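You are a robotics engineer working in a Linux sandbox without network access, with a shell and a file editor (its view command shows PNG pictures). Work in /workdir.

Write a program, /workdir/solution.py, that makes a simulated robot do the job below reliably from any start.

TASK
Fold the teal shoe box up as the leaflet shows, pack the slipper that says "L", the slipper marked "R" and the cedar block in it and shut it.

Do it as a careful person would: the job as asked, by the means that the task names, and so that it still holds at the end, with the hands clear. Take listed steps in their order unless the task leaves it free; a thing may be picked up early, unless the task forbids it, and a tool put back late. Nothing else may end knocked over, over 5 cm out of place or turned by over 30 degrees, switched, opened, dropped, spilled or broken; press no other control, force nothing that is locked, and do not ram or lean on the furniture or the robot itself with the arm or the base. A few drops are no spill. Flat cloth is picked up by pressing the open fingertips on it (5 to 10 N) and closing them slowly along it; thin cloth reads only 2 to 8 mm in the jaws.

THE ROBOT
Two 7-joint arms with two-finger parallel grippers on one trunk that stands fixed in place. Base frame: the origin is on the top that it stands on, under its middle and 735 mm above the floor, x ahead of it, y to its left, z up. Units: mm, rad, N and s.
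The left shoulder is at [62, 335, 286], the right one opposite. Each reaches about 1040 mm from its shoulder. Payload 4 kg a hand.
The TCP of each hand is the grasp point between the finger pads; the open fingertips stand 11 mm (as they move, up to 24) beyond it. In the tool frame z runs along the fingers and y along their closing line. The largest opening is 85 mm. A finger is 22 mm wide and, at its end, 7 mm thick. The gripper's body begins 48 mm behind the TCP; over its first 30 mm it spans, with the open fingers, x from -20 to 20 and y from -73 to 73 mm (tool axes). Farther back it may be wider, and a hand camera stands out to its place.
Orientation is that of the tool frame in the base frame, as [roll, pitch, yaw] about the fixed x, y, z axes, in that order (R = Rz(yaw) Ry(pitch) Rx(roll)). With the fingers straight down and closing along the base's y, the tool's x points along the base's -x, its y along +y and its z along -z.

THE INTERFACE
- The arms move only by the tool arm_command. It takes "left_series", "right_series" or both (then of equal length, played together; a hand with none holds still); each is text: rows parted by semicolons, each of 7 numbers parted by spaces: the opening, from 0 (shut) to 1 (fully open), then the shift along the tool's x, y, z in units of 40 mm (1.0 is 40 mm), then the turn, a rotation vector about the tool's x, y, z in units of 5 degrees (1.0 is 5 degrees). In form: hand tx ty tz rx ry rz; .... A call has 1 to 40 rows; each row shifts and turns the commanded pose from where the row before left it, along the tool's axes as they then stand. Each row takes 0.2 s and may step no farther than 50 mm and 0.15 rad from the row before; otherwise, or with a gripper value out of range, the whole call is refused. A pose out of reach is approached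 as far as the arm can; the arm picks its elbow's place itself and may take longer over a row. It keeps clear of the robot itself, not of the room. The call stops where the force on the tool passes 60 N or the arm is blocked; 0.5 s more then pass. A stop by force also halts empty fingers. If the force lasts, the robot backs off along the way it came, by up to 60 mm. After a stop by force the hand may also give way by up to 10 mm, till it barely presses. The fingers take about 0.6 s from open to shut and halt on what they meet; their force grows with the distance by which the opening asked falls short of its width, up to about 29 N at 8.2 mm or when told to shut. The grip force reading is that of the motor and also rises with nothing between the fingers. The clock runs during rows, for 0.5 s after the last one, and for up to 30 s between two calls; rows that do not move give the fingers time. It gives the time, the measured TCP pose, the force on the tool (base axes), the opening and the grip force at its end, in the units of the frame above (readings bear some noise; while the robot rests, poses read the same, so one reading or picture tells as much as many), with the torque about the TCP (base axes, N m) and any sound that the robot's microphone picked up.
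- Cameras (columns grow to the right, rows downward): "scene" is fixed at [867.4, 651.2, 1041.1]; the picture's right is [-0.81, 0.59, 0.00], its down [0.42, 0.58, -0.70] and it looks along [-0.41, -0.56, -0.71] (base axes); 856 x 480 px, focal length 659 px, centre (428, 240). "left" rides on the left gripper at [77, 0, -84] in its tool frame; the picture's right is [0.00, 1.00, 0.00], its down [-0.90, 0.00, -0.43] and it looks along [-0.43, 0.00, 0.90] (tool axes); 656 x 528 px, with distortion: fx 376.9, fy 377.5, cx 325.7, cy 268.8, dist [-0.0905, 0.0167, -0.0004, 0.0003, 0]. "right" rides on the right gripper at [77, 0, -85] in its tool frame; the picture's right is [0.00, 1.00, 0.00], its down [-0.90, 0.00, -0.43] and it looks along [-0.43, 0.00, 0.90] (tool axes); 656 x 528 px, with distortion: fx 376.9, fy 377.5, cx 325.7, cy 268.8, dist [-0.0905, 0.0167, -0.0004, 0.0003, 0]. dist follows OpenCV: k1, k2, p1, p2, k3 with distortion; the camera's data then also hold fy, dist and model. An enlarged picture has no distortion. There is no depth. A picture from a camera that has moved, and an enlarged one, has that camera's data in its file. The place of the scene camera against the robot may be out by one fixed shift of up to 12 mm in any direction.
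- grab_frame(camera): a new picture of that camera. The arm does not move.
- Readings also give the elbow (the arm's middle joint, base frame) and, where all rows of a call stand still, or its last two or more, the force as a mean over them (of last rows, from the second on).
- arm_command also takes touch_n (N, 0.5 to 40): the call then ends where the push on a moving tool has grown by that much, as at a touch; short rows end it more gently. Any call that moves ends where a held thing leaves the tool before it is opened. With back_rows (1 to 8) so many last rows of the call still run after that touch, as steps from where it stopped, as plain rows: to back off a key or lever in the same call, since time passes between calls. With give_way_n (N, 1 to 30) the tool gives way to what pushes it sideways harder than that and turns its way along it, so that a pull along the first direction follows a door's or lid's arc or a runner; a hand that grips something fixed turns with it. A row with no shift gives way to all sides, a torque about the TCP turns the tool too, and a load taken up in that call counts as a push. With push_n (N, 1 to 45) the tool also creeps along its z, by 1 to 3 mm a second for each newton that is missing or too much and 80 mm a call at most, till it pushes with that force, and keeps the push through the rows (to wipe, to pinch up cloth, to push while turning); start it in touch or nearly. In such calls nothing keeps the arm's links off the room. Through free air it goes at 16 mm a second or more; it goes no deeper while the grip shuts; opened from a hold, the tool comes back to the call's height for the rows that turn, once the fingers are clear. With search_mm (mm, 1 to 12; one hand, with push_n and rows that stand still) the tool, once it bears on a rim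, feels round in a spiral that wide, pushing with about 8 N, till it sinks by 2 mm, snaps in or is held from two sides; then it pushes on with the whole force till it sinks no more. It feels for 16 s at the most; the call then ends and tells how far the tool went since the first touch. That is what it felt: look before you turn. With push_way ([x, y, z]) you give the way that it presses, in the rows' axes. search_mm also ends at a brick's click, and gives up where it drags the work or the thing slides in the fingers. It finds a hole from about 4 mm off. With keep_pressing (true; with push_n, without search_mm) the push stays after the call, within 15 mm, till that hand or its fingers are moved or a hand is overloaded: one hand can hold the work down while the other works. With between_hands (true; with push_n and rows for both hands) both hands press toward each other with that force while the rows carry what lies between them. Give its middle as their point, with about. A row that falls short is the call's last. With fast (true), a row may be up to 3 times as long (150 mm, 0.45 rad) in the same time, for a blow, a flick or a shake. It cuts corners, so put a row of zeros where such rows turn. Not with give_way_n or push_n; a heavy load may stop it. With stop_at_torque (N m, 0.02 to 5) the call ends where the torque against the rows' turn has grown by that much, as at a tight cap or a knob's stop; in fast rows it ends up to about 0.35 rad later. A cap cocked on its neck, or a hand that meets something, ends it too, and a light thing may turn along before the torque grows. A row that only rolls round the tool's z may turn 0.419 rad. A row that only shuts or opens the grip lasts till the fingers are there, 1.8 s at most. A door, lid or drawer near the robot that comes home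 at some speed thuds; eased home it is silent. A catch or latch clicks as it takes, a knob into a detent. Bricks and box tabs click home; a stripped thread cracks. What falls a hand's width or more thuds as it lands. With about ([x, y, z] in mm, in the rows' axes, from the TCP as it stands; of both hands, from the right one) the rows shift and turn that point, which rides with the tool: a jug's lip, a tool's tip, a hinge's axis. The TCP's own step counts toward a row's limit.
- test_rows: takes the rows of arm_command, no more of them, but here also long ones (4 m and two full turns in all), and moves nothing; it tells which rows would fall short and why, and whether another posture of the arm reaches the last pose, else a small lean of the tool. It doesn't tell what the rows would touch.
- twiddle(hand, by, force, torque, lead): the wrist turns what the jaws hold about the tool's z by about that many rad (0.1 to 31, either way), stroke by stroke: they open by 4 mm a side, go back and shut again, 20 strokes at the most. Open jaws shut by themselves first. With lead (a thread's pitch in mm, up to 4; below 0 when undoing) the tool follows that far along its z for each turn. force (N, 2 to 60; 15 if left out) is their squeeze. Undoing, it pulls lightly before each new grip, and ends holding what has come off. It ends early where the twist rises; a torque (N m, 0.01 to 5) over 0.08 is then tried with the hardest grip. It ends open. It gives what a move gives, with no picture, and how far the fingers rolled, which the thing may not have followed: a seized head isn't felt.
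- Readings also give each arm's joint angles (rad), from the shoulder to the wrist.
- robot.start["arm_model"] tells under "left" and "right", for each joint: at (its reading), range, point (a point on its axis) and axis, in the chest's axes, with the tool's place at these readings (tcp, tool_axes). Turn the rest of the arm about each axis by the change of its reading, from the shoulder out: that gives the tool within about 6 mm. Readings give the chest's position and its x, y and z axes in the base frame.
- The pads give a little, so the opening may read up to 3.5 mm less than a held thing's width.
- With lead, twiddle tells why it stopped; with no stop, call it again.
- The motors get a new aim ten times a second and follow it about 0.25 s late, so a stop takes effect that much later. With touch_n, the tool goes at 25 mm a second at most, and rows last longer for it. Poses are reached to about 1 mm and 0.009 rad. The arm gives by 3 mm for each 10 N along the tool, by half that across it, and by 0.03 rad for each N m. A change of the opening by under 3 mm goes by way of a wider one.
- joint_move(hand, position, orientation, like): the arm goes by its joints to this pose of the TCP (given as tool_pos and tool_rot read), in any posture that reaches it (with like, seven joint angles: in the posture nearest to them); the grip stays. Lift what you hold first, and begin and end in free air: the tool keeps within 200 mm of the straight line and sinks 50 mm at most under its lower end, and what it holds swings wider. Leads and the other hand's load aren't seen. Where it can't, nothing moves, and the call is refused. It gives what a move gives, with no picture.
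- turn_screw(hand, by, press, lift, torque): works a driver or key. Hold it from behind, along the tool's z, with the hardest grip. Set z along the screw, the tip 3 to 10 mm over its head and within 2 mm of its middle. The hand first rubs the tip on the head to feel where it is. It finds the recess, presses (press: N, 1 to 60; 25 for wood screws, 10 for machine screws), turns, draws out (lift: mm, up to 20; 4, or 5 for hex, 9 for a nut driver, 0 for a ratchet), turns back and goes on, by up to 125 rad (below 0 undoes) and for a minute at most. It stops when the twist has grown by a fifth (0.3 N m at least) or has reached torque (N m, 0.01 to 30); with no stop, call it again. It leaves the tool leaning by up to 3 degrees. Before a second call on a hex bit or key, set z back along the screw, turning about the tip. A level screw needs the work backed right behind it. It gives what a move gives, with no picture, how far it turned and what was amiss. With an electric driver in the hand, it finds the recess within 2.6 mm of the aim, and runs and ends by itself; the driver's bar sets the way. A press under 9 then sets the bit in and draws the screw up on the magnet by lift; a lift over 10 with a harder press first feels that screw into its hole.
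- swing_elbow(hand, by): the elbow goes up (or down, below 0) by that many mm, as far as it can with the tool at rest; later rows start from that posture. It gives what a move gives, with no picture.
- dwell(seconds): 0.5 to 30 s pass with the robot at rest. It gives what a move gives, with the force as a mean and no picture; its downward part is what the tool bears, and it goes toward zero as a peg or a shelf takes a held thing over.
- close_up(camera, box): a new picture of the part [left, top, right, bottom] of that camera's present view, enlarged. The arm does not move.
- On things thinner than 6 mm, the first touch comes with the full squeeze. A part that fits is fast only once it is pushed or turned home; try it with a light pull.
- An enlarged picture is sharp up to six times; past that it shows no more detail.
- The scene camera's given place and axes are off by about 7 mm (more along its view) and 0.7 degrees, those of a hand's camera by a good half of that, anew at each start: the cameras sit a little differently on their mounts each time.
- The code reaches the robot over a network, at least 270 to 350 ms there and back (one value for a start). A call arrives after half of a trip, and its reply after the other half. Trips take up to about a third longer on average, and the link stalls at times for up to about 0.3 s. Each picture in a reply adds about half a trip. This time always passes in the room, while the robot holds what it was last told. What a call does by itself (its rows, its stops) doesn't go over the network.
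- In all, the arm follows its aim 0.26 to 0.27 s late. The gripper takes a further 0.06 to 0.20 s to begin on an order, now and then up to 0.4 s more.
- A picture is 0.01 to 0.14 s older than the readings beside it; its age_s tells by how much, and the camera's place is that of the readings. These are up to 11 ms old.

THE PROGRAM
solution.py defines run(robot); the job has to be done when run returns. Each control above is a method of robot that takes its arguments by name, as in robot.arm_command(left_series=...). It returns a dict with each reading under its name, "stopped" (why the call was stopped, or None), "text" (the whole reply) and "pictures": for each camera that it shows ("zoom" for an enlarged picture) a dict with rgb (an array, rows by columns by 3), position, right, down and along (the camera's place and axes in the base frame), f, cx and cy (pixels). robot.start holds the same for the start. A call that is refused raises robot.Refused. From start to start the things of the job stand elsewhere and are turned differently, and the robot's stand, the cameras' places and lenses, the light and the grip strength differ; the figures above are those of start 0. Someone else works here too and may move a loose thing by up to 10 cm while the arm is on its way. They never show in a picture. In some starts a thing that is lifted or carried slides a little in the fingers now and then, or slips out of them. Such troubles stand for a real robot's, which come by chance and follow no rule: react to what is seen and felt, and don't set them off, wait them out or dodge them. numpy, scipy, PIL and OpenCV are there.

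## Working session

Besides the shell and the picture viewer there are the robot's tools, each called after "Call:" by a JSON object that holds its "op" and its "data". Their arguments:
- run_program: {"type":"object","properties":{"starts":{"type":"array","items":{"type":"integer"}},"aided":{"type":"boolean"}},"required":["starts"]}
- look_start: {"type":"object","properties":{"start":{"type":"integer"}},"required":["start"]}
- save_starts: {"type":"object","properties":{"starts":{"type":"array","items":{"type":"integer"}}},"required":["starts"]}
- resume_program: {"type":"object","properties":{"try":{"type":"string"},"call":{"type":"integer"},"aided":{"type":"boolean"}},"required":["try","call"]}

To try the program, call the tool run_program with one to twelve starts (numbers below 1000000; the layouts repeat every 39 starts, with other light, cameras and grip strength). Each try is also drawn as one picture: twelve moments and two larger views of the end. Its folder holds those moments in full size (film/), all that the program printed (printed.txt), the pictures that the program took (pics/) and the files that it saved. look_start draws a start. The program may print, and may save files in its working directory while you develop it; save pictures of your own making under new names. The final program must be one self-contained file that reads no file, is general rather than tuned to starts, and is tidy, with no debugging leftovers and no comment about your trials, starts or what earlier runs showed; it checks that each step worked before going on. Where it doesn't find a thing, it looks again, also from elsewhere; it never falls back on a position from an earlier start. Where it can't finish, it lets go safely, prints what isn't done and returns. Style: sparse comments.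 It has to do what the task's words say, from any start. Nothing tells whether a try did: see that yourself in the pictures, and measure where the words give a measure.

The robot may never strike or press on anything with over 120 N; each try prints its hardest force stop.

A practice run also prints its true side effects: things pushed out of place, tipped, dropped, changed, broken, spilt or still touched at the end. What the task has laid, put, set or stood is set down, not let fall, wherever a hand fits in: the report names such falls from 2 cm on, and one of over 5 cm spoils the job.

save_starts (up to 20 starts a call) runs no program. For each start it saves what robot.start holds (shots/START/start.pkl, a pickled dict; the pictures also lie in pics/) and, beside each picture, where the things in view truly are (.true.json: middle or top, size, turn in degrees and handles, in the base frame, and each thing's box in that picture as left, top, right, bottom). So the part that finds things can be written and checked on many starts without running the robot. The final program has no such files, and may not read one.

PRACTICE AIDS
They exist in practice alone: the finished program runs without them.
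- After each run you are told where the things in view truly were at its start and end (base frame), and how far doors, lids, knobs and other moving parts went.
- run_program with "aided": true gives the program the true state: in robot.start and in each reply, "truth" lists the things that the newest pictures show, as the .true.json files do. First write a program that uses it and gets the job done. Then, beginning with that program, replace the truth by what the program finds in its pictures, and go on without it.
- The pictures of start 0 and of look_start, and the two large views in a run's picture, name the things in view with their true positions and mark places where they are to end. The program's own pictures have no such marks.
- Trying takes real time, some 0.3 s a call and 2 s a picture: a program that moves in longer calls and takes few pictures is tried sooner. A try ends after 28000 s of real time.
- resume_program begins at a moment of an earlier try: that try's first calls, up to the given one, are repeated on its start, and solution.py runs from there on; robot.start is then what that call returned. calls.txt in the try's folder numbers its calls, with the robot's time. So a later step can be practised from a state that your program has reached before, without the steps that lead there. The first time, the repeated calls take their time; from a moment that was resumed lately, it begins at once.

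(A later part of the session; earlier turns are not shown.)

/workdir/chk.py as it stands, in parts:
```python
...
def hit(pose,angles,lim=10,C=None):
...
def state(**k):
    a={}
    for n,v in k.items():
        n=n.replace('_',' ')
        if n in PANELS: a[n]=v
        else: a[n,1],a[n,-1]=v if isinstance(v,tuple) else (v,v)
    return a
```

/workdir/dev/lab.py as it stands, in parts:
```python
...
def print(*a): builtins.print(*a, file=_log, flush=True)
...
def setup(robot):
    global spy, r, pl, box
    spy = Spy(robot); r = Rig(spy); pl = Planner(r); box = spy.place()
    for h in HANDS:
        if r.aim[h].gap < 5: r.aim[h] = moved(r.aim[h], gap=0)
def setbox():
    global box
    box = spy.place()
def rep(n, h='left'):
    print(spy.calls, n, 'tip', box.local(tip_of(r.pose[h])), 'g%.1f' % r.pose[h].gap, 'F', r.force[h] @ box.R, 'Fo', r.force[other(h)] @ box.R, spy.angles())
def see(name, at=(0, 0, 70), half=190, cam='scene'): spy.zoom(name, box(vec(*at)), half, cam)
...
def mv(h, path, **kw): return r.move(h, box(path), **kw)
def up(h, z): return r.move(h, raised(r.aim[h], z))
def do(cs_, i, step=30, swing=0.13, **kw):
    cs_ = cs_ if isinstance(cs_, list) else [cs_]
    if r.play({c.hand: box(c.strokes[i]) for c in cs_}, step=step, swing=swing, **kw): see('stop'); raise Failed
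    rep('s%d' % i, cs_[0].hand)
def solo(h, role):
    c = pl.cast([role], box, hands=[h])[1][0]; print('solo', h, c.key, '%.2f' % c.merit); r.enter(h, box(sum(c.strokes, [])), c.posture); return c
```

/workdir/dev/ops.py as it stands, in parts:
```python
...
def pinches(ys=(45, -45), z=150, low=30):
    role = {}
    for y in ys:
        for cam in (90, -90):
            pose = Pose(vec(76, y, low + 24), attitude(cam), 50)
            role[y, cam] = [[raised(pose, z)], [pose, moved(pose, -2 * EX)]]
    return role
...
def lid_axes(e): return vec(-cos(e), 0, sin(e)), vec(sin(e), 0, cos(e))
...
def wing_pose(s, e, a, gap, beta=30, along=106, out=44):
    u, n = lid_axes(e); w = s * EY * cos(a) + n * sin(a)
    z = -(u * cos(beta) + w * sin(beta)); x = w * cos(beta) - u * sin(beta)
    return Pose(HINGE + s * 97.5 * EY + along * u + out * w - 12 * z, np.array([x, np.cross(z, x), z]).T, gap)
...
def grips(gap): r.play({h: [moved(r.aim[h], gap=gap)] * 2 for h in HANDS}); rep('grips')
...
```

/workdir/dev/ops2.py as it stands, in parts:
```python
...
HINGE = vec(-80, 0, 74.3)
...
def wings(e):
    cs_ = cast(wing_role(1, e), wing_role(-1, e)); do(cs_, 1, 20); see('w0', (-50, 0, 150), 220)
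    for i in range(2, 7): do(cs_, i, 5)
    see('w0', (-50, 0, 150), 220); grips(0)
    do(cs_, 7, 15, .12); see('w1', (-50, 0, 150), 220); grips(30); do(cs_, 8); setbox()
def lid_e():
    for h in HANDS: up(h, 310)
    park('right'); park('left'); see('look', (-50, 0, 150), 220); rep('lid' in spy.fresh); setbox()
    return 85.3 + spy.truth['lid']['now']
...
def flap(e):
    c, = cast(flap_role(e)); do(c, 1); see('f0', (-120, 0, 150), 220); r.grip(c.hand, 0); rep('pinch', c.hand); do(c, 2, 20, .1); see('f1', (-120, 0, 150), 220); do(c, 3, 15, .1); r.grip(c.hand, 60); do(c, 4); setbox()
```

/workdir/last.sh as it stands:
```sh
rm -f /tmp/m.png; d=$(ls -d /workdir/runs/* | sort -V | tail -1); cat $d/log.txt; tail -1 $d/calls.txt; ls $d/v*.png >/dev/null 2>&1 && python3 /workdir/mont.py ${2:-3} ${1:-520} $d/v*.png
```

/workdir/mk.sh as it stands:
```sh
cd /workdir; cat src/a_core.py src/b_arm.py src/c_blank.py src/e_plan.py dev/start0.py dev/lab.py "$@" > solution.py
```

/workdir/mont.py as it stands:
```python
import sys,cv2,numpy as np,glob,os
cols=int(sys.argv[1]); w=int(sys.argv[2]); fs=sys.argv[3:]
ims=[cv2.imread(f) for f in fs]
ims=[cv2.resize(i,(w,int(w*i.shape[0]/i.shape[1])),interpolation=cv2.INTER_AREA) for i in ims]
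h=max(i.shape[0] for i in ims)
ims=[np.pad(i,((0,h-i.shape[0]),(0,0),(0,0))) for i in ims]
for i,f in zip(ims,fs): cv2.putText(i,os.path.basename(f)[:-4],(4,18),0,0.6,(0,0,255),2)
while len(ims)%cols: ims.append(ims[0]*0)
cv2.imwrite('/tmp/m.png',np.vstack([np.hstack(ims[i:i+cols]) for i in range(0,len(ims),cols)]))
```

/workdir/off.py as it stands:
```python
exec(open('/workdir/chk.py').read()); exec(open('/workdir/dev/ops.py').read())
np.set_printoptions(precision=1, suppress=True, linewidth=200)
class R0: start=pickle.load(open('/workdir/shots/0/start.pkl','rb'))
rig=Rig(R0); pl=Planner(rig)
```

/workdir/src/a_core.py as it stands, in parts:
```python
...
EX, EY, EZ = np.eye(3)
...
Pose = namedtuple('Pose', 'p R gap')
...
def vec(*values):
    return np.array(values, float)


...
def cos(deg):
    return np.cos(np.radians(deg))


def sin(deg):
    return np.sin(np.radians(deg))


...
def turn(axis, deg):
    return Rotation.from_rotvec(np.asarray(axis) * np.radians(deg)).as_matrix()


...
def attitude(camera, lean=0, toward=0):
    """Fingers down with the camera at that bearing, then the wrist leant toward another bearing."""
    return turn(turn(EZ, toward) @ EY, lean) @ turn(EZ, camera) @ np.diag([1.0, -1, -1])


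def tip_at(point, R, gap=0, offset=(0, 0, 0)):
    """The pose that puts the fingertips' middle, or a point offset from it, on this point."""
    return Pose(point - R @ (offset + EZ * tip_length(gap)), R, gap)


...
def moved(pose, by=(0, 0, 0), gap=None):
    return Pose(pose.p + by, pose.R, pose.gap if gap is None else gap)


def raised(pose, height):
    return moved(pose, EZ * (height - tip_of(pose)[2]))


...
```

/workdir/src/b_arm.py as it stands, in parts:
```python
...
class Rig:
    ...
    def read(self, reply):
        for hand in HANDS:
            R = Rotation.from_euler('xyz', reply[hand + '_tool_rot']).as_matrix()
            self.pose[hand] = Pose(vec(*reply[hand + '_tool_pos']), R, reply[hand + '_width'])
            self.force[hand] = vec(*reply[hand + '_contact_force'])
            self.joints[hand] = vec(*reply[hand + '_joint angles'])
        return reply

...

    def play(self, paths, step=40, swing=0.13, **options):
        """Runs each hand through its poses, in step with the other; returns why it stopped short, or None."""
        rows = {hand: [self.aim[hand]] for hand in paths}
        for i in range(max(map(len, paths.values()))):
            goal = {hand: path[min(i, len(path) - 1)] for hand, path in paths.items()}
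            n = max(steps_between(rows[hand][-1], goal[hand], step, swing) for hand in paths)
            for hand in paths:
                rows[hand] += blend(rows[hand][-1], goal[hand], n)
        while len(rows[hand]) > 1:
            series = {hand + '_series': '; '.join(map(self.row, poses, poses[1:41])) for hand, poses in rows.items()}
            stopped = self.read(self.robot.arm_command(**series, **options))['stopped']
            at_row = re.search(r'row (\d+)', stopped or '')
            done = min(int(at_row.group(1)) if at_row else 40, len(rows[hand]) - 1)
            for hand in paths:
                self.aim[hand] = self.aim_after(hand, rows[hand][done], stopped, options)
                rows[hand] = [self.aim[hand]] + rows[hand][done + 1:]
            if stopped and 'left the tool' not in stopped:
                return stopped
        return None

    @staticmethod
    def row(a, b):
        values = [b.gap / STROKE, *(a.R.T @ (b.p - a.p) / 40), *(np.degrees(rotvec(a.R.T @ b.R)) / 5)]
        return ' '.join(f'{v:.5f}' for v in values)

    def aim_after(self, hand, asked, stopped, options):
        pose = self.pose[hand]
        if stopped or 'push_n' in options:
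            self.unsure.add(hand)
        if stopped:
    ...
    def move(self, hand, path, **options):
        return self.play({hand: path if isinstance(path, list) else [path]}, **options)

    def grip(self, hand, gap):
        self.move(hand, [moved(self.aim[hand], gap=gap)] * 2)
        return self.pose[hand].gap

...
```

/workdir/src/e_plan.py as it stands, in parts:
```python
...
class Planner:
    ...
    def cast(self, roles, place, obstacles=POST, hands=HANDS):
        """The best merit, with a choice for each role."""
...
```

View /workdir/runs/028_start14/film.png

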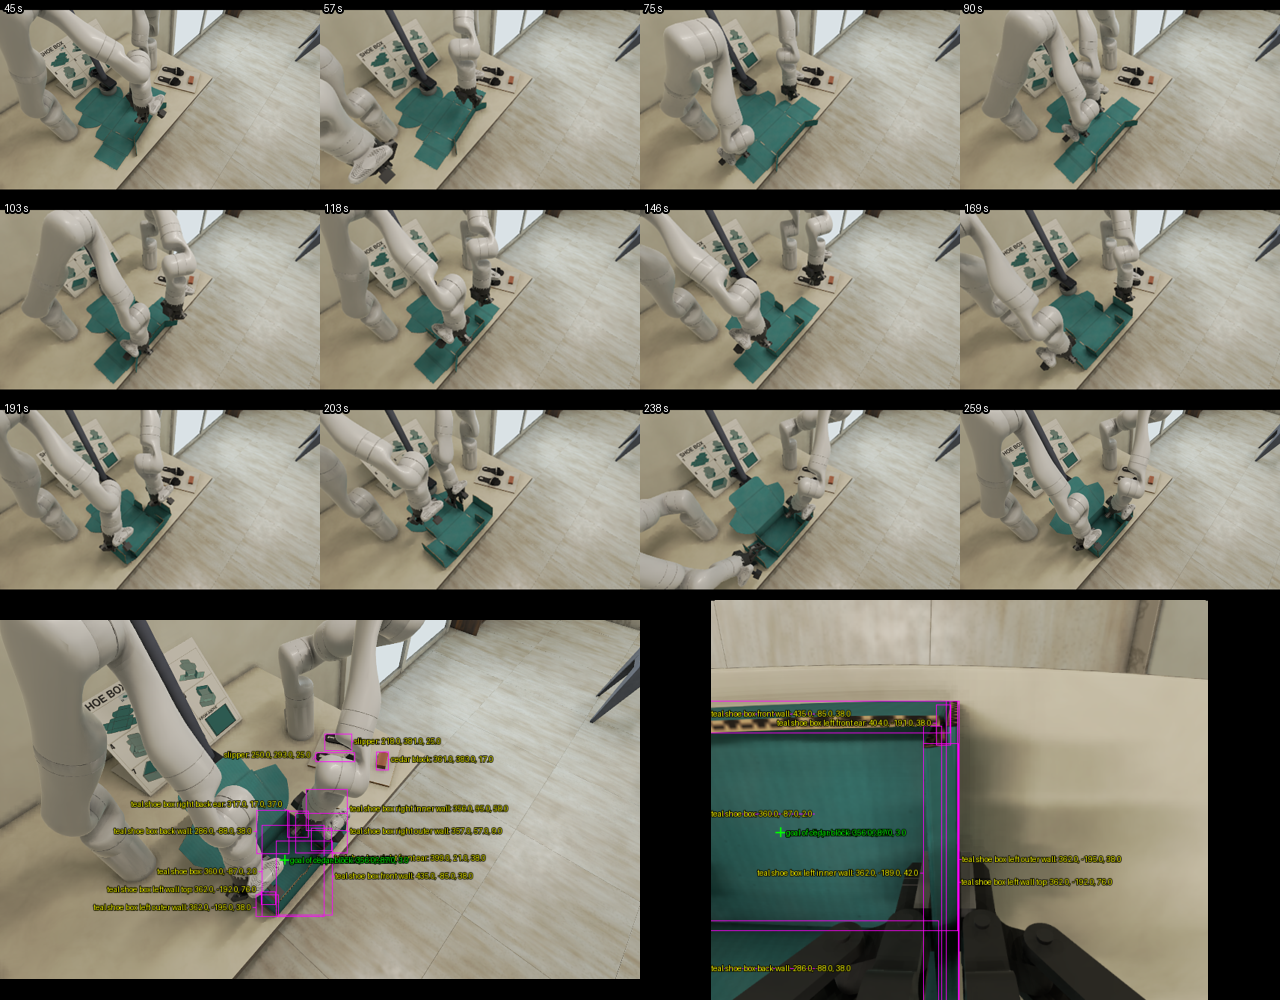

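```bash
cd /workdir && cat >> dev/ops2.py <<'EOF'
def wing_role(s, e, mid=95, top=120):
    role = {}
    for beta in (15, 5):
      for lean in (0, 12):
        at = lambda a, gap=0: wing_pose(s, mid, a, gap, beta, 100, 46); g = at(0); end = at(58)
        edge = lambda k: HINGE + 122 * lid_axes(k)[0]
        over = lambda k, dx, lap: tip_at(vec(edge(k)[0] + dx, 146 * s, edge(k)[2] - lap), attitude(90 * s, lean, 0), 85, (0, 0, 0))
        turns = (0, 20, 40, 60, 80, 100, top, 90, 58, 58, 58) if s > 0 else (0, 20, 40, 60, 60, 60, 60, 90, top, 90, 58)
        ks = np.linspace(e, 90, 5); laps = np.array((32, 26, 21, 20, 30)) + 42 * sin(lean)
        role[beta, lean] = [[over(e, 20, -50)], [over(e, 25, laps[0])]] + [[over(k, 40, lap)] for k, lap in zip(ks[1:], laps[1:])] + [[moved(g, EX * gap * .45, gap) for gap in (70, 55, 40, 25, 10)],
            [at(a) for a in turns], [moved(end, -end.R[:, 2] * 30 + end.R[:, 0] * 50, 30)]]
    return role
def squeeze_role(s, e, a0, last=145):
    role = {}
    for fw in (0, 12):
        def at(k, a, tilt, w=45):
            u, n = lid_axes(k); R = turn(EY, fw) @ attitude(90 * s, tilt, 90 * s)
            return tip_at(HINGE + 95 * u + n * (w * sin(a) - 1.5 * cos(a)) + s * EY * (97.5 + w * cos(a) + 1.5 * sin(a)), R, 0, (-11, 0, 0))
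        first = moved(at(e, a0, 18), s * EY * 28); end = moved(at(last, 102, 26), s * EY * 35)
        role[fw] = [[moved(first, EZ * 70)], [first], [at(e, a, 18) for a in np.linspace(a0, 102, 4)], [at(k, 102, t) for k, t in zip(np.linspace(e, 105, 6), np.linspace(18, 22, 6))], [at(k, 102, t) for k, t in zip(np.linspace(110, last, 5), np.linspace(22, 26, 5))], [end, raised(end, 230)]]
    return role
def squeeze(e, a0):
    cs_ = cast(squeeze_role(1, e, a0), squeeze_role(-1, e, a0))
    for i, st in enumerate((25, 6, 10, 6, 15), 1):
        do(cs_, i, st)
        if i in (2, 4, 5): see('q%d' % i, (0, 0, 100), 200)
    setbox()
def tuck_role(e, a0):
    role = {}
    for lean in (25, 15):
        for cam in (90, -90):
            R = attitude(cam, lean, 0); gap = 62
            def at(k, a, d=42):
                u, n = lid_axes(k)
                return tip_at(HINGE + u * (145 + d * cos(a) + 1.5 * sin(a)) + n * (d * sin(a) - 1.5 * cos(a)), R, gap, (0, np.sign(R[0, 1]) * gap / 2, 0))
            first = moved(at(e, a0), vec(20, 0, 12)); end = at(160, 106); top = tip_at(vec(42, 0, 140), attitude(cam), 0)
            role[lean, cam] = [[raised(first, 240)], [first], [at(e, a) for a in np.linspace(a0, 106, 4)], [at(k, 106) for k in np.linspace(e, 160, 4)], [moved(end, vec(12, 0, 5), 85), moved(end, vec(20, 0, 55), 85), moved(top, gap=85)], [top] * 4, [raised(top, 72)]]
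    return role
def backing():
    return {(cam, lean): [[tip_at(vec(-105, 0, z), attitude(cam, lean, 0)) for z in (230,)], [tip_at(vec(-105, 0, 55), attitude(cam, lean, 0)), tip_at(vec(-95, 0, 55), attitude(cam, lean, 0))]] for lean in (-10, 0) for cam in (90, -90, 180)}
def tuck(e, a0):
    w, o = cast(tuck_role(e, a0), backing()); do(o, 1)
    for i, st in enumerate((25, 5, 5, 15, 15), 1):
        do(w, i, st)
        if i in (2, 3, 4): see('t%d' % i, (0, 0, 100), 200)
    print(mv(w.hand, w.strokes[6], step=4, touch_n=10)); rep('pressed', w.hand); up(w.hand, 200); r.move(o.hand, moved(r.aim[o.hand], -box.R[:, 0] * 10)); up(o.hand, 200)
EOF
cat > dev/e9.py <<'EOF'
def run(robot):
    setup(robot); see('a'); wings(43.3); e = lid_e(); flap(e); e = lid_e()
    if spy.truth['left lid wing']['now'] < 30: return
    squeeze(e, 58); e = lid_e(); tuck(e, spy.truth['tuck flap']['now']); lid_e(); spy.dwell(seconds=10); see('end'); rep('end')
EOF
sh mk.sh dev/ops.py dev/ops2.py dev/e9.py
```

```text
(no output)
```

Call:
{"op": "resume_program", "data": {"try": "036_start14", "call": 175, "aided": true}}

```text
start 14: the program crashed; ended at 452 s after 17 calls; force stops 0; side effects: sandal box right dust is still touched; sandal box left dust is still touched; picture: runs/038_start14/film.png
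truly, at the start (base frame, mm): teal shoe box middle [280.0, -57.0, 2.0], turned 103.0 degrees; slipper middle [218.0, 381.0, 25.0], turned 21.0 degrees; teal shoe box inside top [276.0, -58.0, 3.0], turned 103.0 degrees; slipper middle [250.0, 293.0, 25.0], turned 18.0 degrees; cedar block middle [361.0, 383.0, 17.0], turned -66.0 degrees; teal shoe box right front ear middle [356.0, 103.0, 2.0], turned to -0.0 degrees (shut 90.0, open 0.0); teal shoe box front wall middle [388.0, -32.0, 2.0], turned to 0.0 degrees (shut 90.0, open 0.0); teal shoe box right outer wall middle [248.0, 84.0, 2.0], turned to 0.0 degrees (shut 90.0, open 0.0); teal shoe box right wall top middle [239.0, 123.0, 2.0], turned to 0.0 degrees (shut 90.0, open 0.0); teal shoe box right inner wall middle [230.0, 162.0, 2.0], turned to 0.0 degrees (shut 90.0, open 0.0); teal shoe box left front ear middle [418.0, -168.0, 2.0], turned to -0.0 degrees (shut 90.0, open 0.0); teal shoe box right back ear middle [143.0, 54.0, 2.0], turned to 0.0 degrees (shut 90.0, open 0.0); teal shoe box back wall middle [172.0, -82.0, 2.0], turned to -0.0 degrees (shut 90.0, open 0.0); teal shoe box left outer wall middle [313.0, -198.0, 2.0], turned to 0.0 degrees (shut 90.0, open 0.0); teal shoe box left wall top middle [322.0, -237.0, 2.0], turned to 0.0 degrees (shut 90.0, open 0.0); teal shoe box left back ear middle [205.0, -217.0, 2.0], turned to 0.0 degrees (shut 90.0, open 0.0)
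truly, at the end (base frame, mm): teal shoe box middle [456.0, -82.0, 2.0], turned 91.0 degrees; slipper middle [428.0, -80.0, 20.0], turned 91.0 degrees; teal shoe box inside top [452.0, -82.0, 3.0], turned 91.0 degrees; slipper middle [492.0, -82.0, 20.0], turned -87.0 degrees; cedar block middle [430.0, -124.0, 19.0], turned 91.0 degrees; teal shoe box right lid wing middle [323.0, 41.0, 128.0], turned to -0.5 degrees (shut 90.0, open 0.0); teal shoe box left lid wing middle [326.0, -209.0, 126.0], turned to -6.0 degrees (shut 90.0, open 0.0); teal shoe box tuck flap middle [254.0, -86.0, 204.0], turned to -1.3 degrees (shut 90.0, open 0.0); teal shoe box lid middle [327.0, -84.0, 127.0], turned to -38.5 degrees (shut 90.0, open 0.0); teal shoe box right back ear middle [411.0, 23.0, 39.0], turned to 89.6 degrees (shut 90.0, open 0.0); teal shoe box left back ear middle [415.0, -188.0, 39.0], turned to 89.6 degrees (shut 90.0, open 0.0); teal shoe box right wall top middle [454.0, 24.0, 74.0], turned to 93.7 degrees (shut 90.0, open 0.0); teal shoe box left wall top middle [458.0, -187.0, 75.0], turned to 86.6 degrees (shut 90.0, open 0.0); teal shoe box back wall middle [379.0, -83.0, 38.0], turned to 85.4 degrees (shut 90.0, open 0.0); teal shoe box right outer wall middle [454.0, 27.0, 38.0], turned to 89.6 degrees (shut 90.0, open 0.0); teal shoe box right inner wall middle [454.0, 20.0, 38.0], turned to 85.7 degrees (shut 90.0, open 0.0)
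truly, parts that move: teal shoe box right front ear turns from 90 (shut) to 0 (open) degrees: -0 at the start, -0 to -0 on the way, -0 at the end; teal shoe box front wall turns from 90 (shut) to 0 (open) degrees: 0 at the start, 0 to 87.7 on the way, 87.7 at the end; teal shoe box right outer wall turns from 90 (shut) to 0 (open) degrees: 0 at the start, 0 to 89.6 on the way, 89.6 at the end; teal shoe box right wall top turns from 90 (shut) to 0 (open) degrees: 0 at the start, 0 to 93.7 on the way, 93.7 at the end; teal shoe box right inner wall turns from 90 (shut) to 0 (open) degrees: 0 at the start, 0 to 85.8 on the way, 85.7 at the end; teal shoe box left front ear turns from 90 (shut) to 0 (open) degrees: -0 at the start, -0 to 89.6 on the way, 89.6 at the end; teal shoe box right back ear turns from 90 (shut) to 0 (open) degrees: 0 at the start, 0 to 89.6 on the way, 89.6 at the end; teal shoe box back wall turns from 90 (shut) to 0 (open) degrees: -0 at the start, -0 to 85.4 on the way, 85.4 at the end
Traceback (most recent call last):
  File "solution.py", line 831, in run
    setup(robot); see('a'); wings(43.3); e = lid_e(); flap(e); e = lid_e()
                            ~~~~~^^^^^^
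  File "solution.py", line 767, in wings
    do(cs_, 7, 15, .12); see('w1', (-50, 0, 150), 220); grips(30); do(cs_, 8); setbox()
    ~~^^^^^^^^^^^^^^^^^
  File "solution.py", line 504, in do
    if r.play({c.hand: box(c.strokes[i]) for c in cs_}, step=step, swing=swing, **kw): see('stop'); raise Failed
       ~~~~~~^^^^^^^^^^^^^^^^^^^^^^^^^^^^^^^^^^^^^^^^^^^^^^^^^^^^^^^^^^^^^^^^^^^^^^^^
  File "solution.py", line 261, in play
    stopped = self.read(self.robot.arm_command(**series, **options))['stopped']
                        ~~~~~~~~~~~~~~~~~~~~~~^^^^^^^^^^^^^^^^^^^^^
  File "solution.py", line 454, in call
    r = s.note(getattr(s.r, name)(**kw)); s.calls += 1
               ~~~~~~~~~~~~~~~~~~^^^^^^
Refused: row 1 steps farther than a row can; nothing moved
```

```bash
cd /workdir && sh last.sh 380 4
```

```text
cast 0.13 [('left', (5, 0), 0.26), ('right', (5, 12), 0.23)] 0.1s
7 s1 tip [-143.6  146.5  125.2] g84.9 F [0.3 0.6 0.1] Fo [-0.3  0.1 -0.1] box [357, -88, 2] a1 t0 bw=85 fw=88 lbe=90 lfe=90 liw=93 llw=1 low=90 lwt=87 l=-42 rbe=90 row=90 rwt=94 tf=-1
9 s2 tip [-109.5  146.6  148.1] g84.9 F [-0.7 -0.9 -0.3] Fo [-0.4 -0.4  0.8] box [365, -84, 2] a2 t0 l=-33 riw=86
10 s3 tip [-88.  145.8 165.7] g84.9 F [0.2 0.1 0.6] Fo [-0.9 -1.   0.3] box [373, -84, 2] a2 t0 l=-26 rlw=1
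11 s4 tip [-63.8 145.8 174.3] g84.9 F [0.  0.1 0.2] Fo [-0.6  0.3 -0.2] box [395, -84, 2] a1 t0 
12 s5 tip [-39.5 146.  167.2] g84.9 F [-0.8 -0.4  0.2] Fo [ 0.1 -0.5  0. ] box [429, -82, 2] a1 t0 l=-30
13 s6 tip [-67.7 142.1 162. ] g10.1 F [-0.2  0.  -0.6] Fo [-0.3  0.  -0.7] box [454, -82, 2] a1 t0 llw=-1 l=-38 rlw=-2
15 grips tip [-67.5 142.4 161.7] g5.6 F [-0.6  2.6 -0.4] Fo [ 0.4 -0.6  1.4] box [455, -81, 2] a1 t0 llw=-7 rlw=-5
   >> 16 arm_command ['stopped in row 4 (right hand): the held thing left the tool; the commanded pose is now the measured one']
191 451.2 s arm_command
```

View /tmp/m.png

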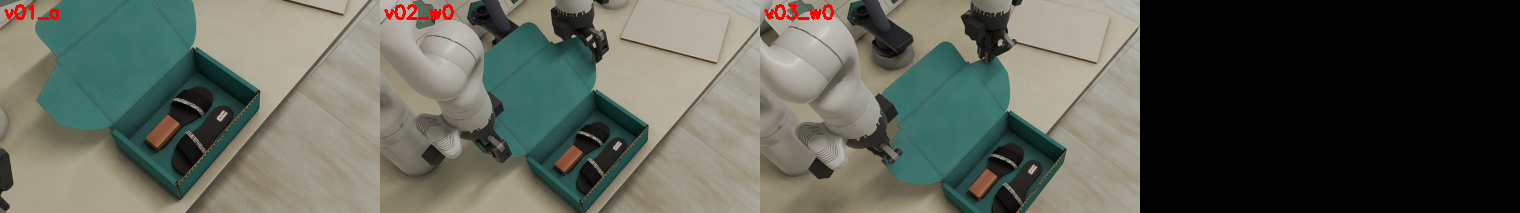

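```bash
cd /workdir && python3 - <<'EOF'
s=open('src/b_arm.py').read()
old=s[s.index("        while len(rows[hand]) > 1:"):s.index("    @staticmethod\n    def row")]
new='''        series = {hand + '_series': '; '.join(map(self.row, poses, poses[1:41])) for hand, poses in rows.items()}
        stopped = self.read(self.robot.arm_command(**series, **options))['stopped']
        at_row = re.search(r'row (\\d+)', stopped or '')
        done = min(int(at_row.group(1)) if at_row else 40, len(rows[hand]) - 1)
        for hand in paths:
            self.aim[hand] = self.aim_after(hand, rows[hand][done], stopped, options)
        if stopped and (carrying or 'left the tool' not in stopped):
            return stopped
        rest = {hand: poses[done + (not stopped):] for hand, poses in rows.items()}
        return self.play(rest, step, swing, carrying, **options) if rest[hand] else None

'''
s=s.replace(old,new).replace("def play(self, paths, step=40, swing=0.13, **options)","def play(self, paths, step=40, swing=0.13, carrying=False, **options)")
open('src/b_arm.py','w').write(s)
EOF
cat > dev/e9.py <<'EOF'
def run(robot):
    setup(robot); see('a')
    o = solo('left', pinches([75], low=30)); do(o, 1); r.grip('left', 0)
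    h = 'right'; R = attitude(-90)
    def at(k, gap=0, back=0, u=122, lap=25): return tip_at(HINGE + u * lid_axes(k)[0] + vec(-13 - back, -146, -lap), R, gap)
    def feel(n):
        q = spy.dwell(seconds=6); r.read(q); spy.grab_frame(camera='scene'); print(n, np.round(np.array(q[h + '_contact_force']), 2).tolist(), spy.truth['lid']['now'], spy.truth['left lid wing']['now'], spy.truth['back wall']['now'])
    c = solo(h, {0: [[at(43, back=15, lap=-60)], [at(43, back=15)], [at(120)]]}); do(c, 1); feel('free')
    e = 43
    for top in (60, 80, 100, 125):
        mv(h, [at(k) for k in np.linspace(e, top, 5)], step=8); feel(top)
        mv(h, [at(k) for k in np.linspace(top, 43, 5)] + [at(43, back=15)], step=10); feel('rest')
    see('end')
EOF
sh mk.sh dev/ops.py dev/ops2.py dev/e9.py
```

```text
(no output)
```

Call:
{"op": "resume_program", "data": {"try": "036_start14", "call": 175, "aided": true}}

```text
start 14: the program crashed; ended at 427 s after 6 calls; force stops 0; side effects: sandal box front is still touched; picture: runs/039_start14/film.png
truly, at the start (base frame, mm): teal shoe box middle [280.0, -57.0, 2.0], turned 103.0 degrees; slipper middle [218.0, 381.0, 25.0], turned 21.0 degrees; teal shoe box inside top [276.0, -58.0, 3.0], turned 103.0 degrees; slipper middle [250.0, 293.0, 25.0], turned 18.0 degrees; cedar block middle [361.0, 383.0, 17.0], turned -66.0 degrees; teal shoe box right front ear middle [356.0, 103.0, 2.0], turned to -0.0 degrees (shut 90.0, open 0.0); teal shoe box front wall middle [388.0, -32.0, 2.0], turned to 0.0 degrees (shut 90.0, open 0.0); teal shoe box right outer wall middle [248.0, 84.0, 2.0], turned to 0.0 degrees (shut 90.0, open 0.0); teal shoe box right wall top middle [239.0, 123.0, 2.0], turned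 to 0.0 degrees (shut 90.0, open 0.0); teal shoe box right inner wall middle [230.0, 162.0, 2.0], turned to 0.0 degrees (shut 90.0, open 0.0); teal shoe box left front ear middle [418.0, -168.0, 2.0], turned to -0.0 degrees (shut 90.0, open 0.0); teal shoe box right back ear middle [143.0, 54.0, 2.0], turned to 0.0 degrees (shut 90.0, open 0.0); teal shoe box back wall middle [172.0, -82.0, 2.0], turned to -0.0 degrees (shut 90.0, open 0.0); teal shoe box left outer wall middle [313.0, -198.0, 2.0], turned to 0.0 degrees (shut 90.0, open 0.0); teal shoe box left wall top middle [322.0, -237.0, 2.0], turned to 0.0 degrees (shut 90.0, open 0.0); teal shoe box left back ear middle [205.0, -217.0, 2.0], turned to 0.0 degrees (shut 90.0, open 0.0)
truly, at the end (base frame, mm): teal shoe box middle [356.0, -88.0, 2.0], turned 91.0 degrees; slipper middle [327.0, -86.0, 20.0], turned 91.0 degrees; teal shoe box inside top [352.0, -88.0, 3.0], turned 91.0 degrees; slipper middle [390.0, -87.0, 20.0], turned -86.0 degrees; cedar block middle [329.0, -130.0, 19.0], turned 91.0 degrees; teal shoe box right front ear middle [395.0, 18.0, 37.0], turned to 89.6 degrees (shut 90.0, open 0.0); teal shoe box front wall middle [430.0, -87.0, 38.0], turned to 89.7 degrees (shut 90.0, open 0.0); teal shoe box right inner wall middle [355.0, 14.0, 38.0], turned to 85.7 degrees (shut 90.0, open 0.0); teal shoe box right wall top middle [354.0, 17.0, 74.0], turned to 93.7 degrees (shut 90.0, open 0.0); teal shoe box right outer wall middle [354.0, 21.0, 38.0], turned to 89.6 degrees (shut 90.0, open 0.0); teal shoe box right back ear middle [311.0, 17.0, 39.0], turned to 89.6 degrees (shut 90.0, open 0.0); teal shoe box back wall middle [279.0, -89.0, 38.0], turned to 85.3 degrees (shut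 90.0, open 0.0); teal shoe box left front ear middle [398.0, -192.0, 37.0], turned to 89.6 degrees (shut 90.0, open 0.0); teal shoe box left inner wall middle [358.0, -189.0, 39.0], turned to 92.8 degrees (shut 90.0, open 0.0); teal shoe box left wall top middle [358.0, -193.0, 75.0], turned to 86.7 degrees (shut 90.0, open 0.0); teal shoe box left outer wall middle [358.0, -196.0, 38.0], turned to 89.6 degrees (shut 90.0, open 0.0)
truly, parts that move: teal shoe box right front ear turns from 90 (shut) to 0 (open) degrees: -0 at the start, -0 to 89.6 on the way, 89.6 at the end; teal shoe box front wall turns from 90 (shut) to 0 (open) degrees: 0 at the start, 0 to 89.7 on the way, 89.7 at the end; teal shoe box right outer wall turns from 90 (shut) to 0 (open) degrees: 0 at the start, 0 to 89.6 on the way, 89.6 at the end; teal shoe box right wall top turns from 90 (shut) to 0 (open) degrees: 0 at the start, 0 to 93.7 on the way, 93.7 at the end; teal shoe box right inner wall turns from 90 (shut) to 0 (open) degrees: 0 at the start, 0 to 85.8 on the way, 85.7 at the end; teal shoe box left front ear turns from 90 (shut) to 0 (open) degrees: -0 at the start, -0 to 89.6 on the way, 89.6 at the end; teal shoe box right back ear turns from 90 (shut) to 0 (open) degrees: 0 at the start, 0 to 89.6 on the way, 89.6 at the end; teal shoe box back wall turns from 90 (shut) to 0 (open) degrees: -0 at the start, -0 to 85.3 on the way, 85.3 at the end
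Traceback (most recent call last):
  File "solution.py", line 836, in run
    c = solo(h, {0: [[at(43, back=15, lap=-60)], [at(43, back=15)], [at(120)]]}); do(c, 1); feel('free')
  File "solution.py", line 506, in solo
    c = pl.cast([role], box, hands=[h])[1][0]; print('solo', h, c.key, '%.2f' % c.merit); r.enter(h, box(sum(c.strokes, [])), c.posture); return c
        ~~~~~~~~~~~~~~~~~~~~~~~~~~~~~~~~~~^^^
TypeError: 'NoneType' object is not subscriptable
```

```bash
cd /workdir && sh last.sh 380 4
```

```text
solo left (75, 90) 0.29
5 s1 tip [74.1 75.7 33.4] g49.9 F [ 0.3 -0.2  0. ] Fo [-0.2  0.3 -1.1] box [357, -88, 2] a1 t0 bw=85 fw=88 lbe=90 lfe=90 liw=93 llw=1 low=90 lwt=87 l=-42 rbe=90 rfe=90 riw=86 row=90 rwt=94 tf=-1
181 426.6 s arm_command
```

```bash
cd /workdir && sed -i 's/u=122, lap=25/u=215, lap=38/; s/-146, -lap/-30, -lap/; s/left lid wing/tuck flap/; s/(60, 80, 100, 125)/(55, 70, 90, 115)/' dev/e9.py && sh mk.sh dev/ops.py dev/ops2.py dev/e9.py
```

```text
(no output)
```

Call:
{"op": "resume_program", "data": {"try": "036_start14", "call": 175, "aided": true}}

```text
start 14: the program ran to its end; ended at 543 s after 36 calls; force stops 0; side effects: sandal box front is still touched; picture: runs/040_start14/film.png
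truly, at the start (base frame, mm): teal shoe box middle [280.0, -57.0, 2.0], turned 103.0 degrees; slipper middle [218.0, 381.0, 25.0], turned 21.0 degrees; teal shoe box inside top [276.0, -58.0, 3.0], turned 103.0 degrees; slipper middle [250.0, 293.0, 25.0], turned 18.0 degrees; cedar block middle [361.0, 383.0, 17.0], turned -66.0 degrees; teal shoe box right front ear middle [356.0, 103.0, 2.0], turned to -0.0 degrees (shut 90.0, open 0.0); teal shoe box front wall middle [388.0, -32.0, 2.0], turned to 0.0 degrees (shut 90.0, open 0.0); teal shoe box right outer wall middle [248.0, 84.0, 2.0], turned to 0.0 degrees (shut 90.0, open 0.0); teal shoe box right wall top middle [239.0, 123.0, 2.0], turned to 0.0 degrees (shut 90.0, open 0.0); teal shoe box right inner wall middle [230.0, 162.0, 2.0], turned to 0.0 degrees (shut 90.0, open 0.0); teal shoe box left front ear middle [418.0, -168.0, 2.0], turned to -0.0 degrees (shut 90.0, open 0.0); teal shoe box right back ear middle [143.0, 54.0, 2.0], turned to 0.0 degrees (shut 90.0, open 0.0); teal shoe box back wall middle [172.0, -82.0, 2.0], turned to -0.0 degrees (shut 90.0, open 0.0); teal shoe box left outer wall middle [313.0, -198.0, 2.0], turned to 0.0 degrees (shut 90.0, open 0.0); teal shoe box left wall top middle [322.0, -237.0, 2.0], turned to 0.0 degrees (shut 90.0, open 0.0); teal shoe box left back ear middle [205.0, -217.0, 2.0], turned to 0.0 degrees (shut 90.0, open 0.0)
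truly, at the end (base frame, mm): teal shoe box middle [357.0, -88.0, 2.0], turned 91.0 degrees; slipper middle [328.0, -86.0, 20.0], turned 92.0 degrees; teal shoe box inside top [353.0, -88.0, 3.0], turned 91.0 degrees; slipper middle [391.0, -87.0, 20.0], turned -86.0 degrees; cedar block middle [330.0, -130.0, 19.0], turned 92.0 degrees; teal shoe box right front ear middle [395.0, 18.0, 37.0], turned to 89.6 degrees (shut 90.0, open 0.0); teal shoe box front wall middle [431.0, -86.0, 38.0], turned to 90.1 degrees (shut 90.0, open 0.0); teal shoe box right inner wall middle [355.0, 14.0, 38.0], turned to 85.6 degrees (shut 90.0, open 0.0); teal shoe box right wall top middle [355.0, 18.0, 74.0], turned to 93.8 degrees (shut 90.0, open 0.0); teal shoe box right outer wall middle [355.0, 21.0, 38.0], turned to 89.6 degrees (shut 90.0, open 0.0); teal shoe box right back ear middle [312.0, 17.0, 39.0], turned to 89.6 degrees (shut 90.0, open 0.0); teal shoe box back wall middle [280.0, -89.0, 38.0], turned to 85.4 degrees (shut 90.0, open 0.0); teal shoe box left front ear middle [399.0, -192.0, 37.0], turned to 89.6 degrees (shut 90.0, open 0.0); teal shoe box right lid wing middle [274.0, 36.0, 148.0], turned to 0.1 degrees (shut 90.0, open 0.0); teal shoe box tuck flap middle [276.0, -89.0, 252.0], turned to 1.4 degrees (shut 90.0, open 0.0); teal shoe box left inner wall middle [358.0, -189.0, 39.0], turned to 93.0 degrees (shut 90.0, open 0.0)
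truly, parts that move: teal shoe box right front ear turns from 90 (shut) to 0 (open) degrees: -0 at the start, -0 to 89.6 on the way, 89.6 at the end; teal shoe box front wall turns from 90 (shut) to 0 (open) degrees: 0 at the start, 0 to 90.1 on the way, 90.1 at the end; teal shoe box right outer wall turns from 90 (shut) to 0 (open) degrees: 0 at the start, 0 to 89.6 on the way, 89.6 at the end; teal shoe box right wall top turns from 90 (shut) to 0 (open) degrees: 0 at the start, 0 to 93.8 on the way, 93.8 at the end; teal shoe box right inner wall turns from 90 (shut) to 0 (open) degrees: 0 at the start, 0 to 85.8 on the way, 85.6 at the end; teal shoe box left front ear turns from 90 (shut) to 0 (open) degrees: -0 at the start, -0 to 89.6 on the way, 89.6 at the end; teal shoe box right back ear turns from 90 (shut) to 0 (open) degrees: 0 at the start, 0 to 89.6 on the way, 89.6 at the end; teal shoe box back wall turns from 90 (shut) to 0 (open) degrees: -0 at the start, -0 to 85.4 on the way, 85.4 at the end
```

```bash
cd /workdir && sh last.sh 380 4
```

```text
solo left (75, 90) 0.29
5 s1 tip [74.2 75.4 34.1] g49.9 F [-0.  -0.5 -0.1] Fo [ 0.3 -0.   0. ] box [357, -88, 2] a1 t0 bw=85 fw=88 lbe=90 lfe=90 liw=93 llw=1 low=90 lwt=87 l=-42 rbe=90 rfe=90 riw=86 row=90 rwt=94 tf=-1
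solo right 0 0.23
9 s1 tip [-266.3  -31.2  182. ] g0.0 F [0.7 0.6 0.1] Fo [-0.6 -0.6  0.1] box [357, -88, 2] a1 t0 fw=90
free [0.3, -0.2, 0.3] -42.0 -1.3 85.3
55 [0.4, -0.5, 0.4] -30.6 -0.2 85.3
rest [0.5, -0.4, 0.6] -39.2 -0.2 85.3
70 [-0.6, 0.2, 0.5] -15.9 1.2 85.4
rest [0.5, -0.5, -0.1] -32.1 1.1 85.4
90 [-0.1, 0.4, 0.9] 4.4 1.5 85.4
rest [-0.1, 0.5, -0.3] -9.5 1.4 85.4
115 [-0.1, -0.8, 0.2] 32.9 1.4 85.4
rest [0.2, 0.0, 0.2] 32.9 1.4 85.4
211 542.7 s close_up
```

```bash
cd /workdir
cat >> dev/ops2.py <<'EOF'
def wing_role(s, e, top=118):
    role = {}
    for beta in (32, 24):
        at = lambda a, gap=0: wing_pose(s, e, a, gap, beta, 98, 44); g = at(0, 60); end = at(56)
        turns = (0, 20, 40, 60, 80, 100, top, 90, 56, 56, 56) if s > 0 else (0, 20, 40, 56, 56, 56, 56, 90, top, 90, 56)
        role[beta] = [[moved(g, -g.R[:, 2] * 70)], [g], [at(a) for a in turns], [moved(end, -end.R[:, 2] * 55 + end.R[:, 0] * 20, 30)]]
    return role
def wings(e):
    cs_ = cast(wing_role(1, e), wing_role(-1, e)); do(cs_, 1, 20); grips(0); see('w0', (-50, 0, 150), 220)
    do(cs_, 2, 15, .12); see('w1', (-50, 0, 150), 220); grips(30); do(cs_, 3); setbox()
def flap_role(e, low=38):
    role = {}
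    for top in (70, 60, 50):
      for lean in (-15, 0):
        for cam in (90, -90):
            crease = lambda k: HINGE + 145 * lid_axes(k)[0]
            at = lambda k, l, gap=0, d=58: Pose(crease(k) - attitude(cam, l, 0)[:, 2] * d, attitude(cam, l, 0), gap)
            g = at(e - 0.12 * (90 - e), lean, 85)
            role[top, lean, cam] = [[moved(g, EZ * 70)], [g], [at(k, l) for k, l in zip(np.linspace(e, low, 7), np.linspace(lean, top, 7))], [at(k, l) for k, l in zip(np.linspace(low, 46, 4), np.linspace(top, 22, 4))], [at(46, 22, 60, 130)]]
    return role
def raise_role(e, top=102):
    role = {}
    for lean in (0, 10):
      for y in (0, 50, -50):
        for cam in (90, -90, 0):
            at = lambda k, back=0, lap=25: tip_at(HINGE + 145 * lid_axes(k)[0] + vec(-12 - back, y, -lap), attitude(cam, lean, 0))
            role[lean, y, cam] = [[at(e, 20, -90)], [at(e, 20, 30)], [at(k, 0, lap) for k, lap in zip(np.linspace(e, top, 7), np.linspace(30, 18, 7))], [at(top, 40, 18), at(top, 40, -60)]]
    return role
def lid_up(e):
    w, o = cast(raise_role(e), pinches([50, -50], low=45)); do(o, 1); r.grip(o.hand, 0)
    do(w, 1); see('r0', (-50, 0, 150), 220); do(w, 2, 10); do(w, 3, 15); r.grip(o.hand, 40); up(o.hand, 150); setbox()
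EOF
cat > /tmp/t.py <<'EOF'
exec(open('/workdir/off.py').read()); exec(open('/workdir/dev/ops2.py').read())
T=dict(front=88,back=85.3,front_ear=90,back_ear=90,outer=90,top=90,inner=90)
for fl in (55,67):
  for beta in (24,32,40):
    for a in (60,90,118):
        print(fl,beta,a,hit(wing_pose(1,95,a,3,beta,98,44),state(**T,lid=10,flap=fl,wing=(a,56)),6))
for e in (46,): 
  for k,st in list(raise_role(e).items())[:3]:
    for p,ee in [(st[1][0],e)]+list(zip(st[2],np.linspace(e,102,7))): print(k,round(ee),hit(p,state(**T,lid=ee-85.3,flap=62),6))
st=squeeze_role(1,95,56)[0]
for p,ee,a in [(st[1][0],95,56),(st[2][0],95,56),(st[2][-1],95,102),(st[4][0],110,102),(st[4][2],127,102),(st[4][-1],145,102)]: print('sq',ee,a,hit(p,state(**T,lid=ee-85.3,flap=62,wing=a),8))
st=tuck_role(145,62)[25,90]
for p,ee,a in [(st[1][0],145,62),(st[2][0],145,62),(st[2][-1],145,106),(st[3][-1],160,106)]: print('tk',ee,a,hit(p,state(**T,lid=ee-85.3,flap=a,wing=90),12), '|', hit(backing()[90,0][1][-1],state(**T,lid=ee-85.3,flap=a,wing=90),12))
EOF
python3 /tmp/t.py
```

```text
55 24 60 wing+1/tip:-0 wing+1/pad:-0 wing+1/link:6
55 24 90 flap/palm:1 flap/body:3 flap/aux:5 wing+1/tip:-0 wing+1/pad:-0
55 24 118 flap/link:-5 flap/palm:-9 flap/body:-7 flap/aux:-3 flap/cam:2 wing+1/tip:-0 wing+1/pad:-0 wing+1/link:6
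55 32 60 wing+1/tip:-0 wing+1/pad:-0 wing+1/link:5
55 32 90 wing+1/tip:-0 wing+1/pad:-0 wing+1/link:5
55 32 118 flap/link:-4 flap/palm:-9 flap/body:-7 flap/aux:-2 wing+1/tip:-0 wing+1/pad:-0 wing+1/link:5
55 40 60 wing+1/tip:-0 wing+1/pad:-0 wing+1/link:4
55 40 90 wing+1/tip:-0 wing+1/pad:-0 wing+1/link:4
55 40 118 flap/link:1 flap/palm:-2 flap/body:-5 flap/aux:1 wing+1/tip:-0 wing+1/pad:-0 wing+1/link:4
67 24 60 flap/link:5 wing+1/tip:-0 wing+1/pad:-0 wing+1/link:6
67 24 90 flap/link:-5 flap/palm:-5 wing+1/tip:-0 wing+1/pad:-0
67 24 118 flap/link:-5 flap/palm:-9 flap/body:0 flap/cam:3 wing+1/tip:-0 wing+1/pad:-0 wing+1/link:6
67 32 60 wing+1/tip:-0 wing+1/pad:-0 wing+1/link:5
67 32 90 flap/link:-0 flap/palm:-0 wing+1/tip:-0 wing+1/pad:-0 wing+1/link:5
67 32 118 flap/link:-5 flap/palm:-9 flap/body:-1 flap/aux:5 flap/cam:3 wing+1/tip:-0 wing+1/pad:-0 wing+1/link:5
67 40 60 wing+1/tip:-0 wing+1/pad:-0 wing+1/link:4
67 40 90 wing+1/tip:-0 wing+1/pad:-0 wing+1/link:4
67 40 118 flap/link:-5 flap/palm:-9 flap/body:-1 flap/aux:6 wing+1/tip:-0 wing+1/pad:-0 wing+1/link:4
(0, 0, 90) 46 flap/link:-4 flap/palm:-9
(0, 0, 90) 46 lid/pad:-2 flap/pad:-2 flap/link:-5 flap/palm:-9 flap/body:4
(0, 0, 90) 55 lid/pad:-2 flap/pad:-2 flap/link:-5 flap/palm:-5
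(0, 0, 90) 65 lid/pad:-2 flap/pad:-2 flap/link:-4 flap/palm:3
(0, 0, 90) 74 lid/pad:-2 flap/pad:-2 flap/link:-1
(0, 0, 90) 83 lid/tip:6 lid/pad:-2 flap/pad:-2 flap/link:4
(0, 0, 90) 93 lid/tip:3 lid/pad:-3 flap/pad:-2
(0, 0, 90) 102 lid/tip:0 lid/pad:-4 flap/pad:-2
(0, 0, -90) 46 flap/link:-4 flap/palm:-9
(0, 0, -90) 46 lid/pad:-2 flap/pad:-2 flap/link:-5 flap/palm:-9 flap/body:4
(0, 0, -90) 55 lid/pad:-2 flap/pad:-2 flap/link:-5 flap/palm:-5
(0, 0, -90) 65 lid/pad:-2 flap/pad:-2 flap/link:-4 flap/palm:3
(0, 0, -90) 74 lid/pad:-2 flap/pad:-2 flap/link:-1
(0, 0, -90) 83 lid/tip:6 lid/pad:-2 flap/pad:-2 flap/link:4
(0, 0, -90) 93 lid/tip:3 lid/pad:-3 flap/pad:-2
(0, 0, -90) 102 lid/tip:0 lid/pad:-4 flap/pad:-2
(0, 0, 0) 46 flap/cam:4
(0, 0, 0) 46 lid/pad:-0 flap/pad:-0 flap/link:-4 flap/palm:4 flap/body:4 flap/cam:4
(0, 0, 0) 55 lid/pad:-0 flap/pad:-0 flap/link:-1
(0, 0, 0) 65 lid/pad:-0 flap/pad:-0 flap/link:3
(0, 0, 0) 74 lid/tip:5 lid/pad:-0 flap/pad:-0
(0, 0, 0) 83 lid/tip:1 lid/pad:-0 flap/pad:-0
(0, 0, 0) 93 lid/tip:-1 lid/pad:-1 flap/pad:-0
(0, 0, 0) 102 lid/tip:-4 lid/pad:-2 flap/pad:-0
sq 95 56 
sq 95 56 wing+1/tip:-2 wing+1/pad:-3
sq 95 102 lid/link:-1 flap/link:3 wing+1/tip:-1 wing+1/pad:-0 wing+1/link:-1
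sq 110 102 lid/link:-2 wing+1/tip:-1 wing+1/pad:-0 wing+1/link:-1
sq 127 102 lid/link:-1 wing+1/tip:-0 wing+1/pad:0 wing+1/link:1
sq 145 102 lid/link:0 outer+1/tip:7 top+1/tip:7 wing+1/tip:-1 wing+1/pad:0 wing+1/link:2
tk 145 62  | back/tip:8 back/pad:1 lid/pad:1 lid/link:8
tk 145 62 flap/tip:0 flap/pad:6 | back/tip:8 back/pad:1 lid/pad:1 lid/link:8
tk 145 106 lid/tip:11 flap/tip:0 flap/pad:4 | back/tip:8 back/pad:1 lid/pad:1 lid/link:8
tk 160 106 front/tip:10 front/pad:7 lid/tip:2 lid/pad:6 flap/tip:0 flap/pad:3 | back/tip:8 back/pad:1 lid/pad:1
```

```bash
cd /workdir && cat >> dev/ops2.py <<'EOF'
def wing_role(s, e, top=135):
    role = {}
    for beta in (15, 8):
        at = lambda a, gap=0: wing_pose(s, e, a, gap, beta, 100, 46); g = at(0, 60); end = at(66)
        turns = (0, 20, 40, 60, 85, 110, top, 100, 60, 60, 60, 66) if s > 0 else (0, 20, 40, 50, 50, 50, 50, 60, 100, top, 100, 66)
        role[beta] = [[moved(g, -g.R[:, 2] * 70)], [g], [at(a) for a in turns], [moved(end, -end.R[:, 2] * 55 + end.R[:, 0] * 20, 30)]]
    return role
def raise_role(e, a, top=102):
    role = {}
    for lean in (0, 10):
      for y in (0, 55, -55):
        for cam in (0, 90, -90):
            def at(k, back=0, lift=0):
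                crease = HINGE + 145 * lid_axes(k)[0]; way = lid_axes(k + a)[0]; R = attitude(cam, lean, 0)
                p = crease + 35 * way; p = p + EX * min(0, 35 * (way[0] - way[2] * sin(lean)))
                return tip_at(p + vec(-12 - back, y, lift), R)
            role[lean, y, cam] = [[at(e, 20, 70)], [at(e, 20)], [at(k) for k in np.linspace(e, top, 7)], [at(top, 25, 10), at(top, 25, 60)]]
    return role
def lid_up(e):
    w, o = cast(raise_role(e, spy.truth['tuck flap']['now']), pinches([60, -60], low=45)); do(o, 1); r.grip(o.hand, 0)
    do(w, 1); do(w, 2, 10); see('r0', (-50, 0, 150), 220); do(w, 3, 15); r.grip(o.hand, 40); up(o.hand, 150); setbox()
EOF
cat > dev/e9.py <<'EOF'
def run(robot):
    setup(robot); see('a'); lid_up(43.3); wings(lid_e()); flap(lid_e()); lid_up(lid_e()); e = lid_e()
    if spy.truth['left lid wing']['now'] < 30: return
    squeeze(e, 66); e = lid_e(); tuck(e, spy.truth['tuck flap']['now']); lid_e(); spy.dwell(seconds=10); see('end'); rep('end')
EOF
sed -i 's/for top in (70, 60, 50):/for top in (60, 50):/; s/for lean in (-15, 0):/for lean in (max(e - 90, -15), 0):/' dev/ops2.py
sh mk.sh dev/ops.py dev/ops2.py dev/e9.py
```

```text
(no output)
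```

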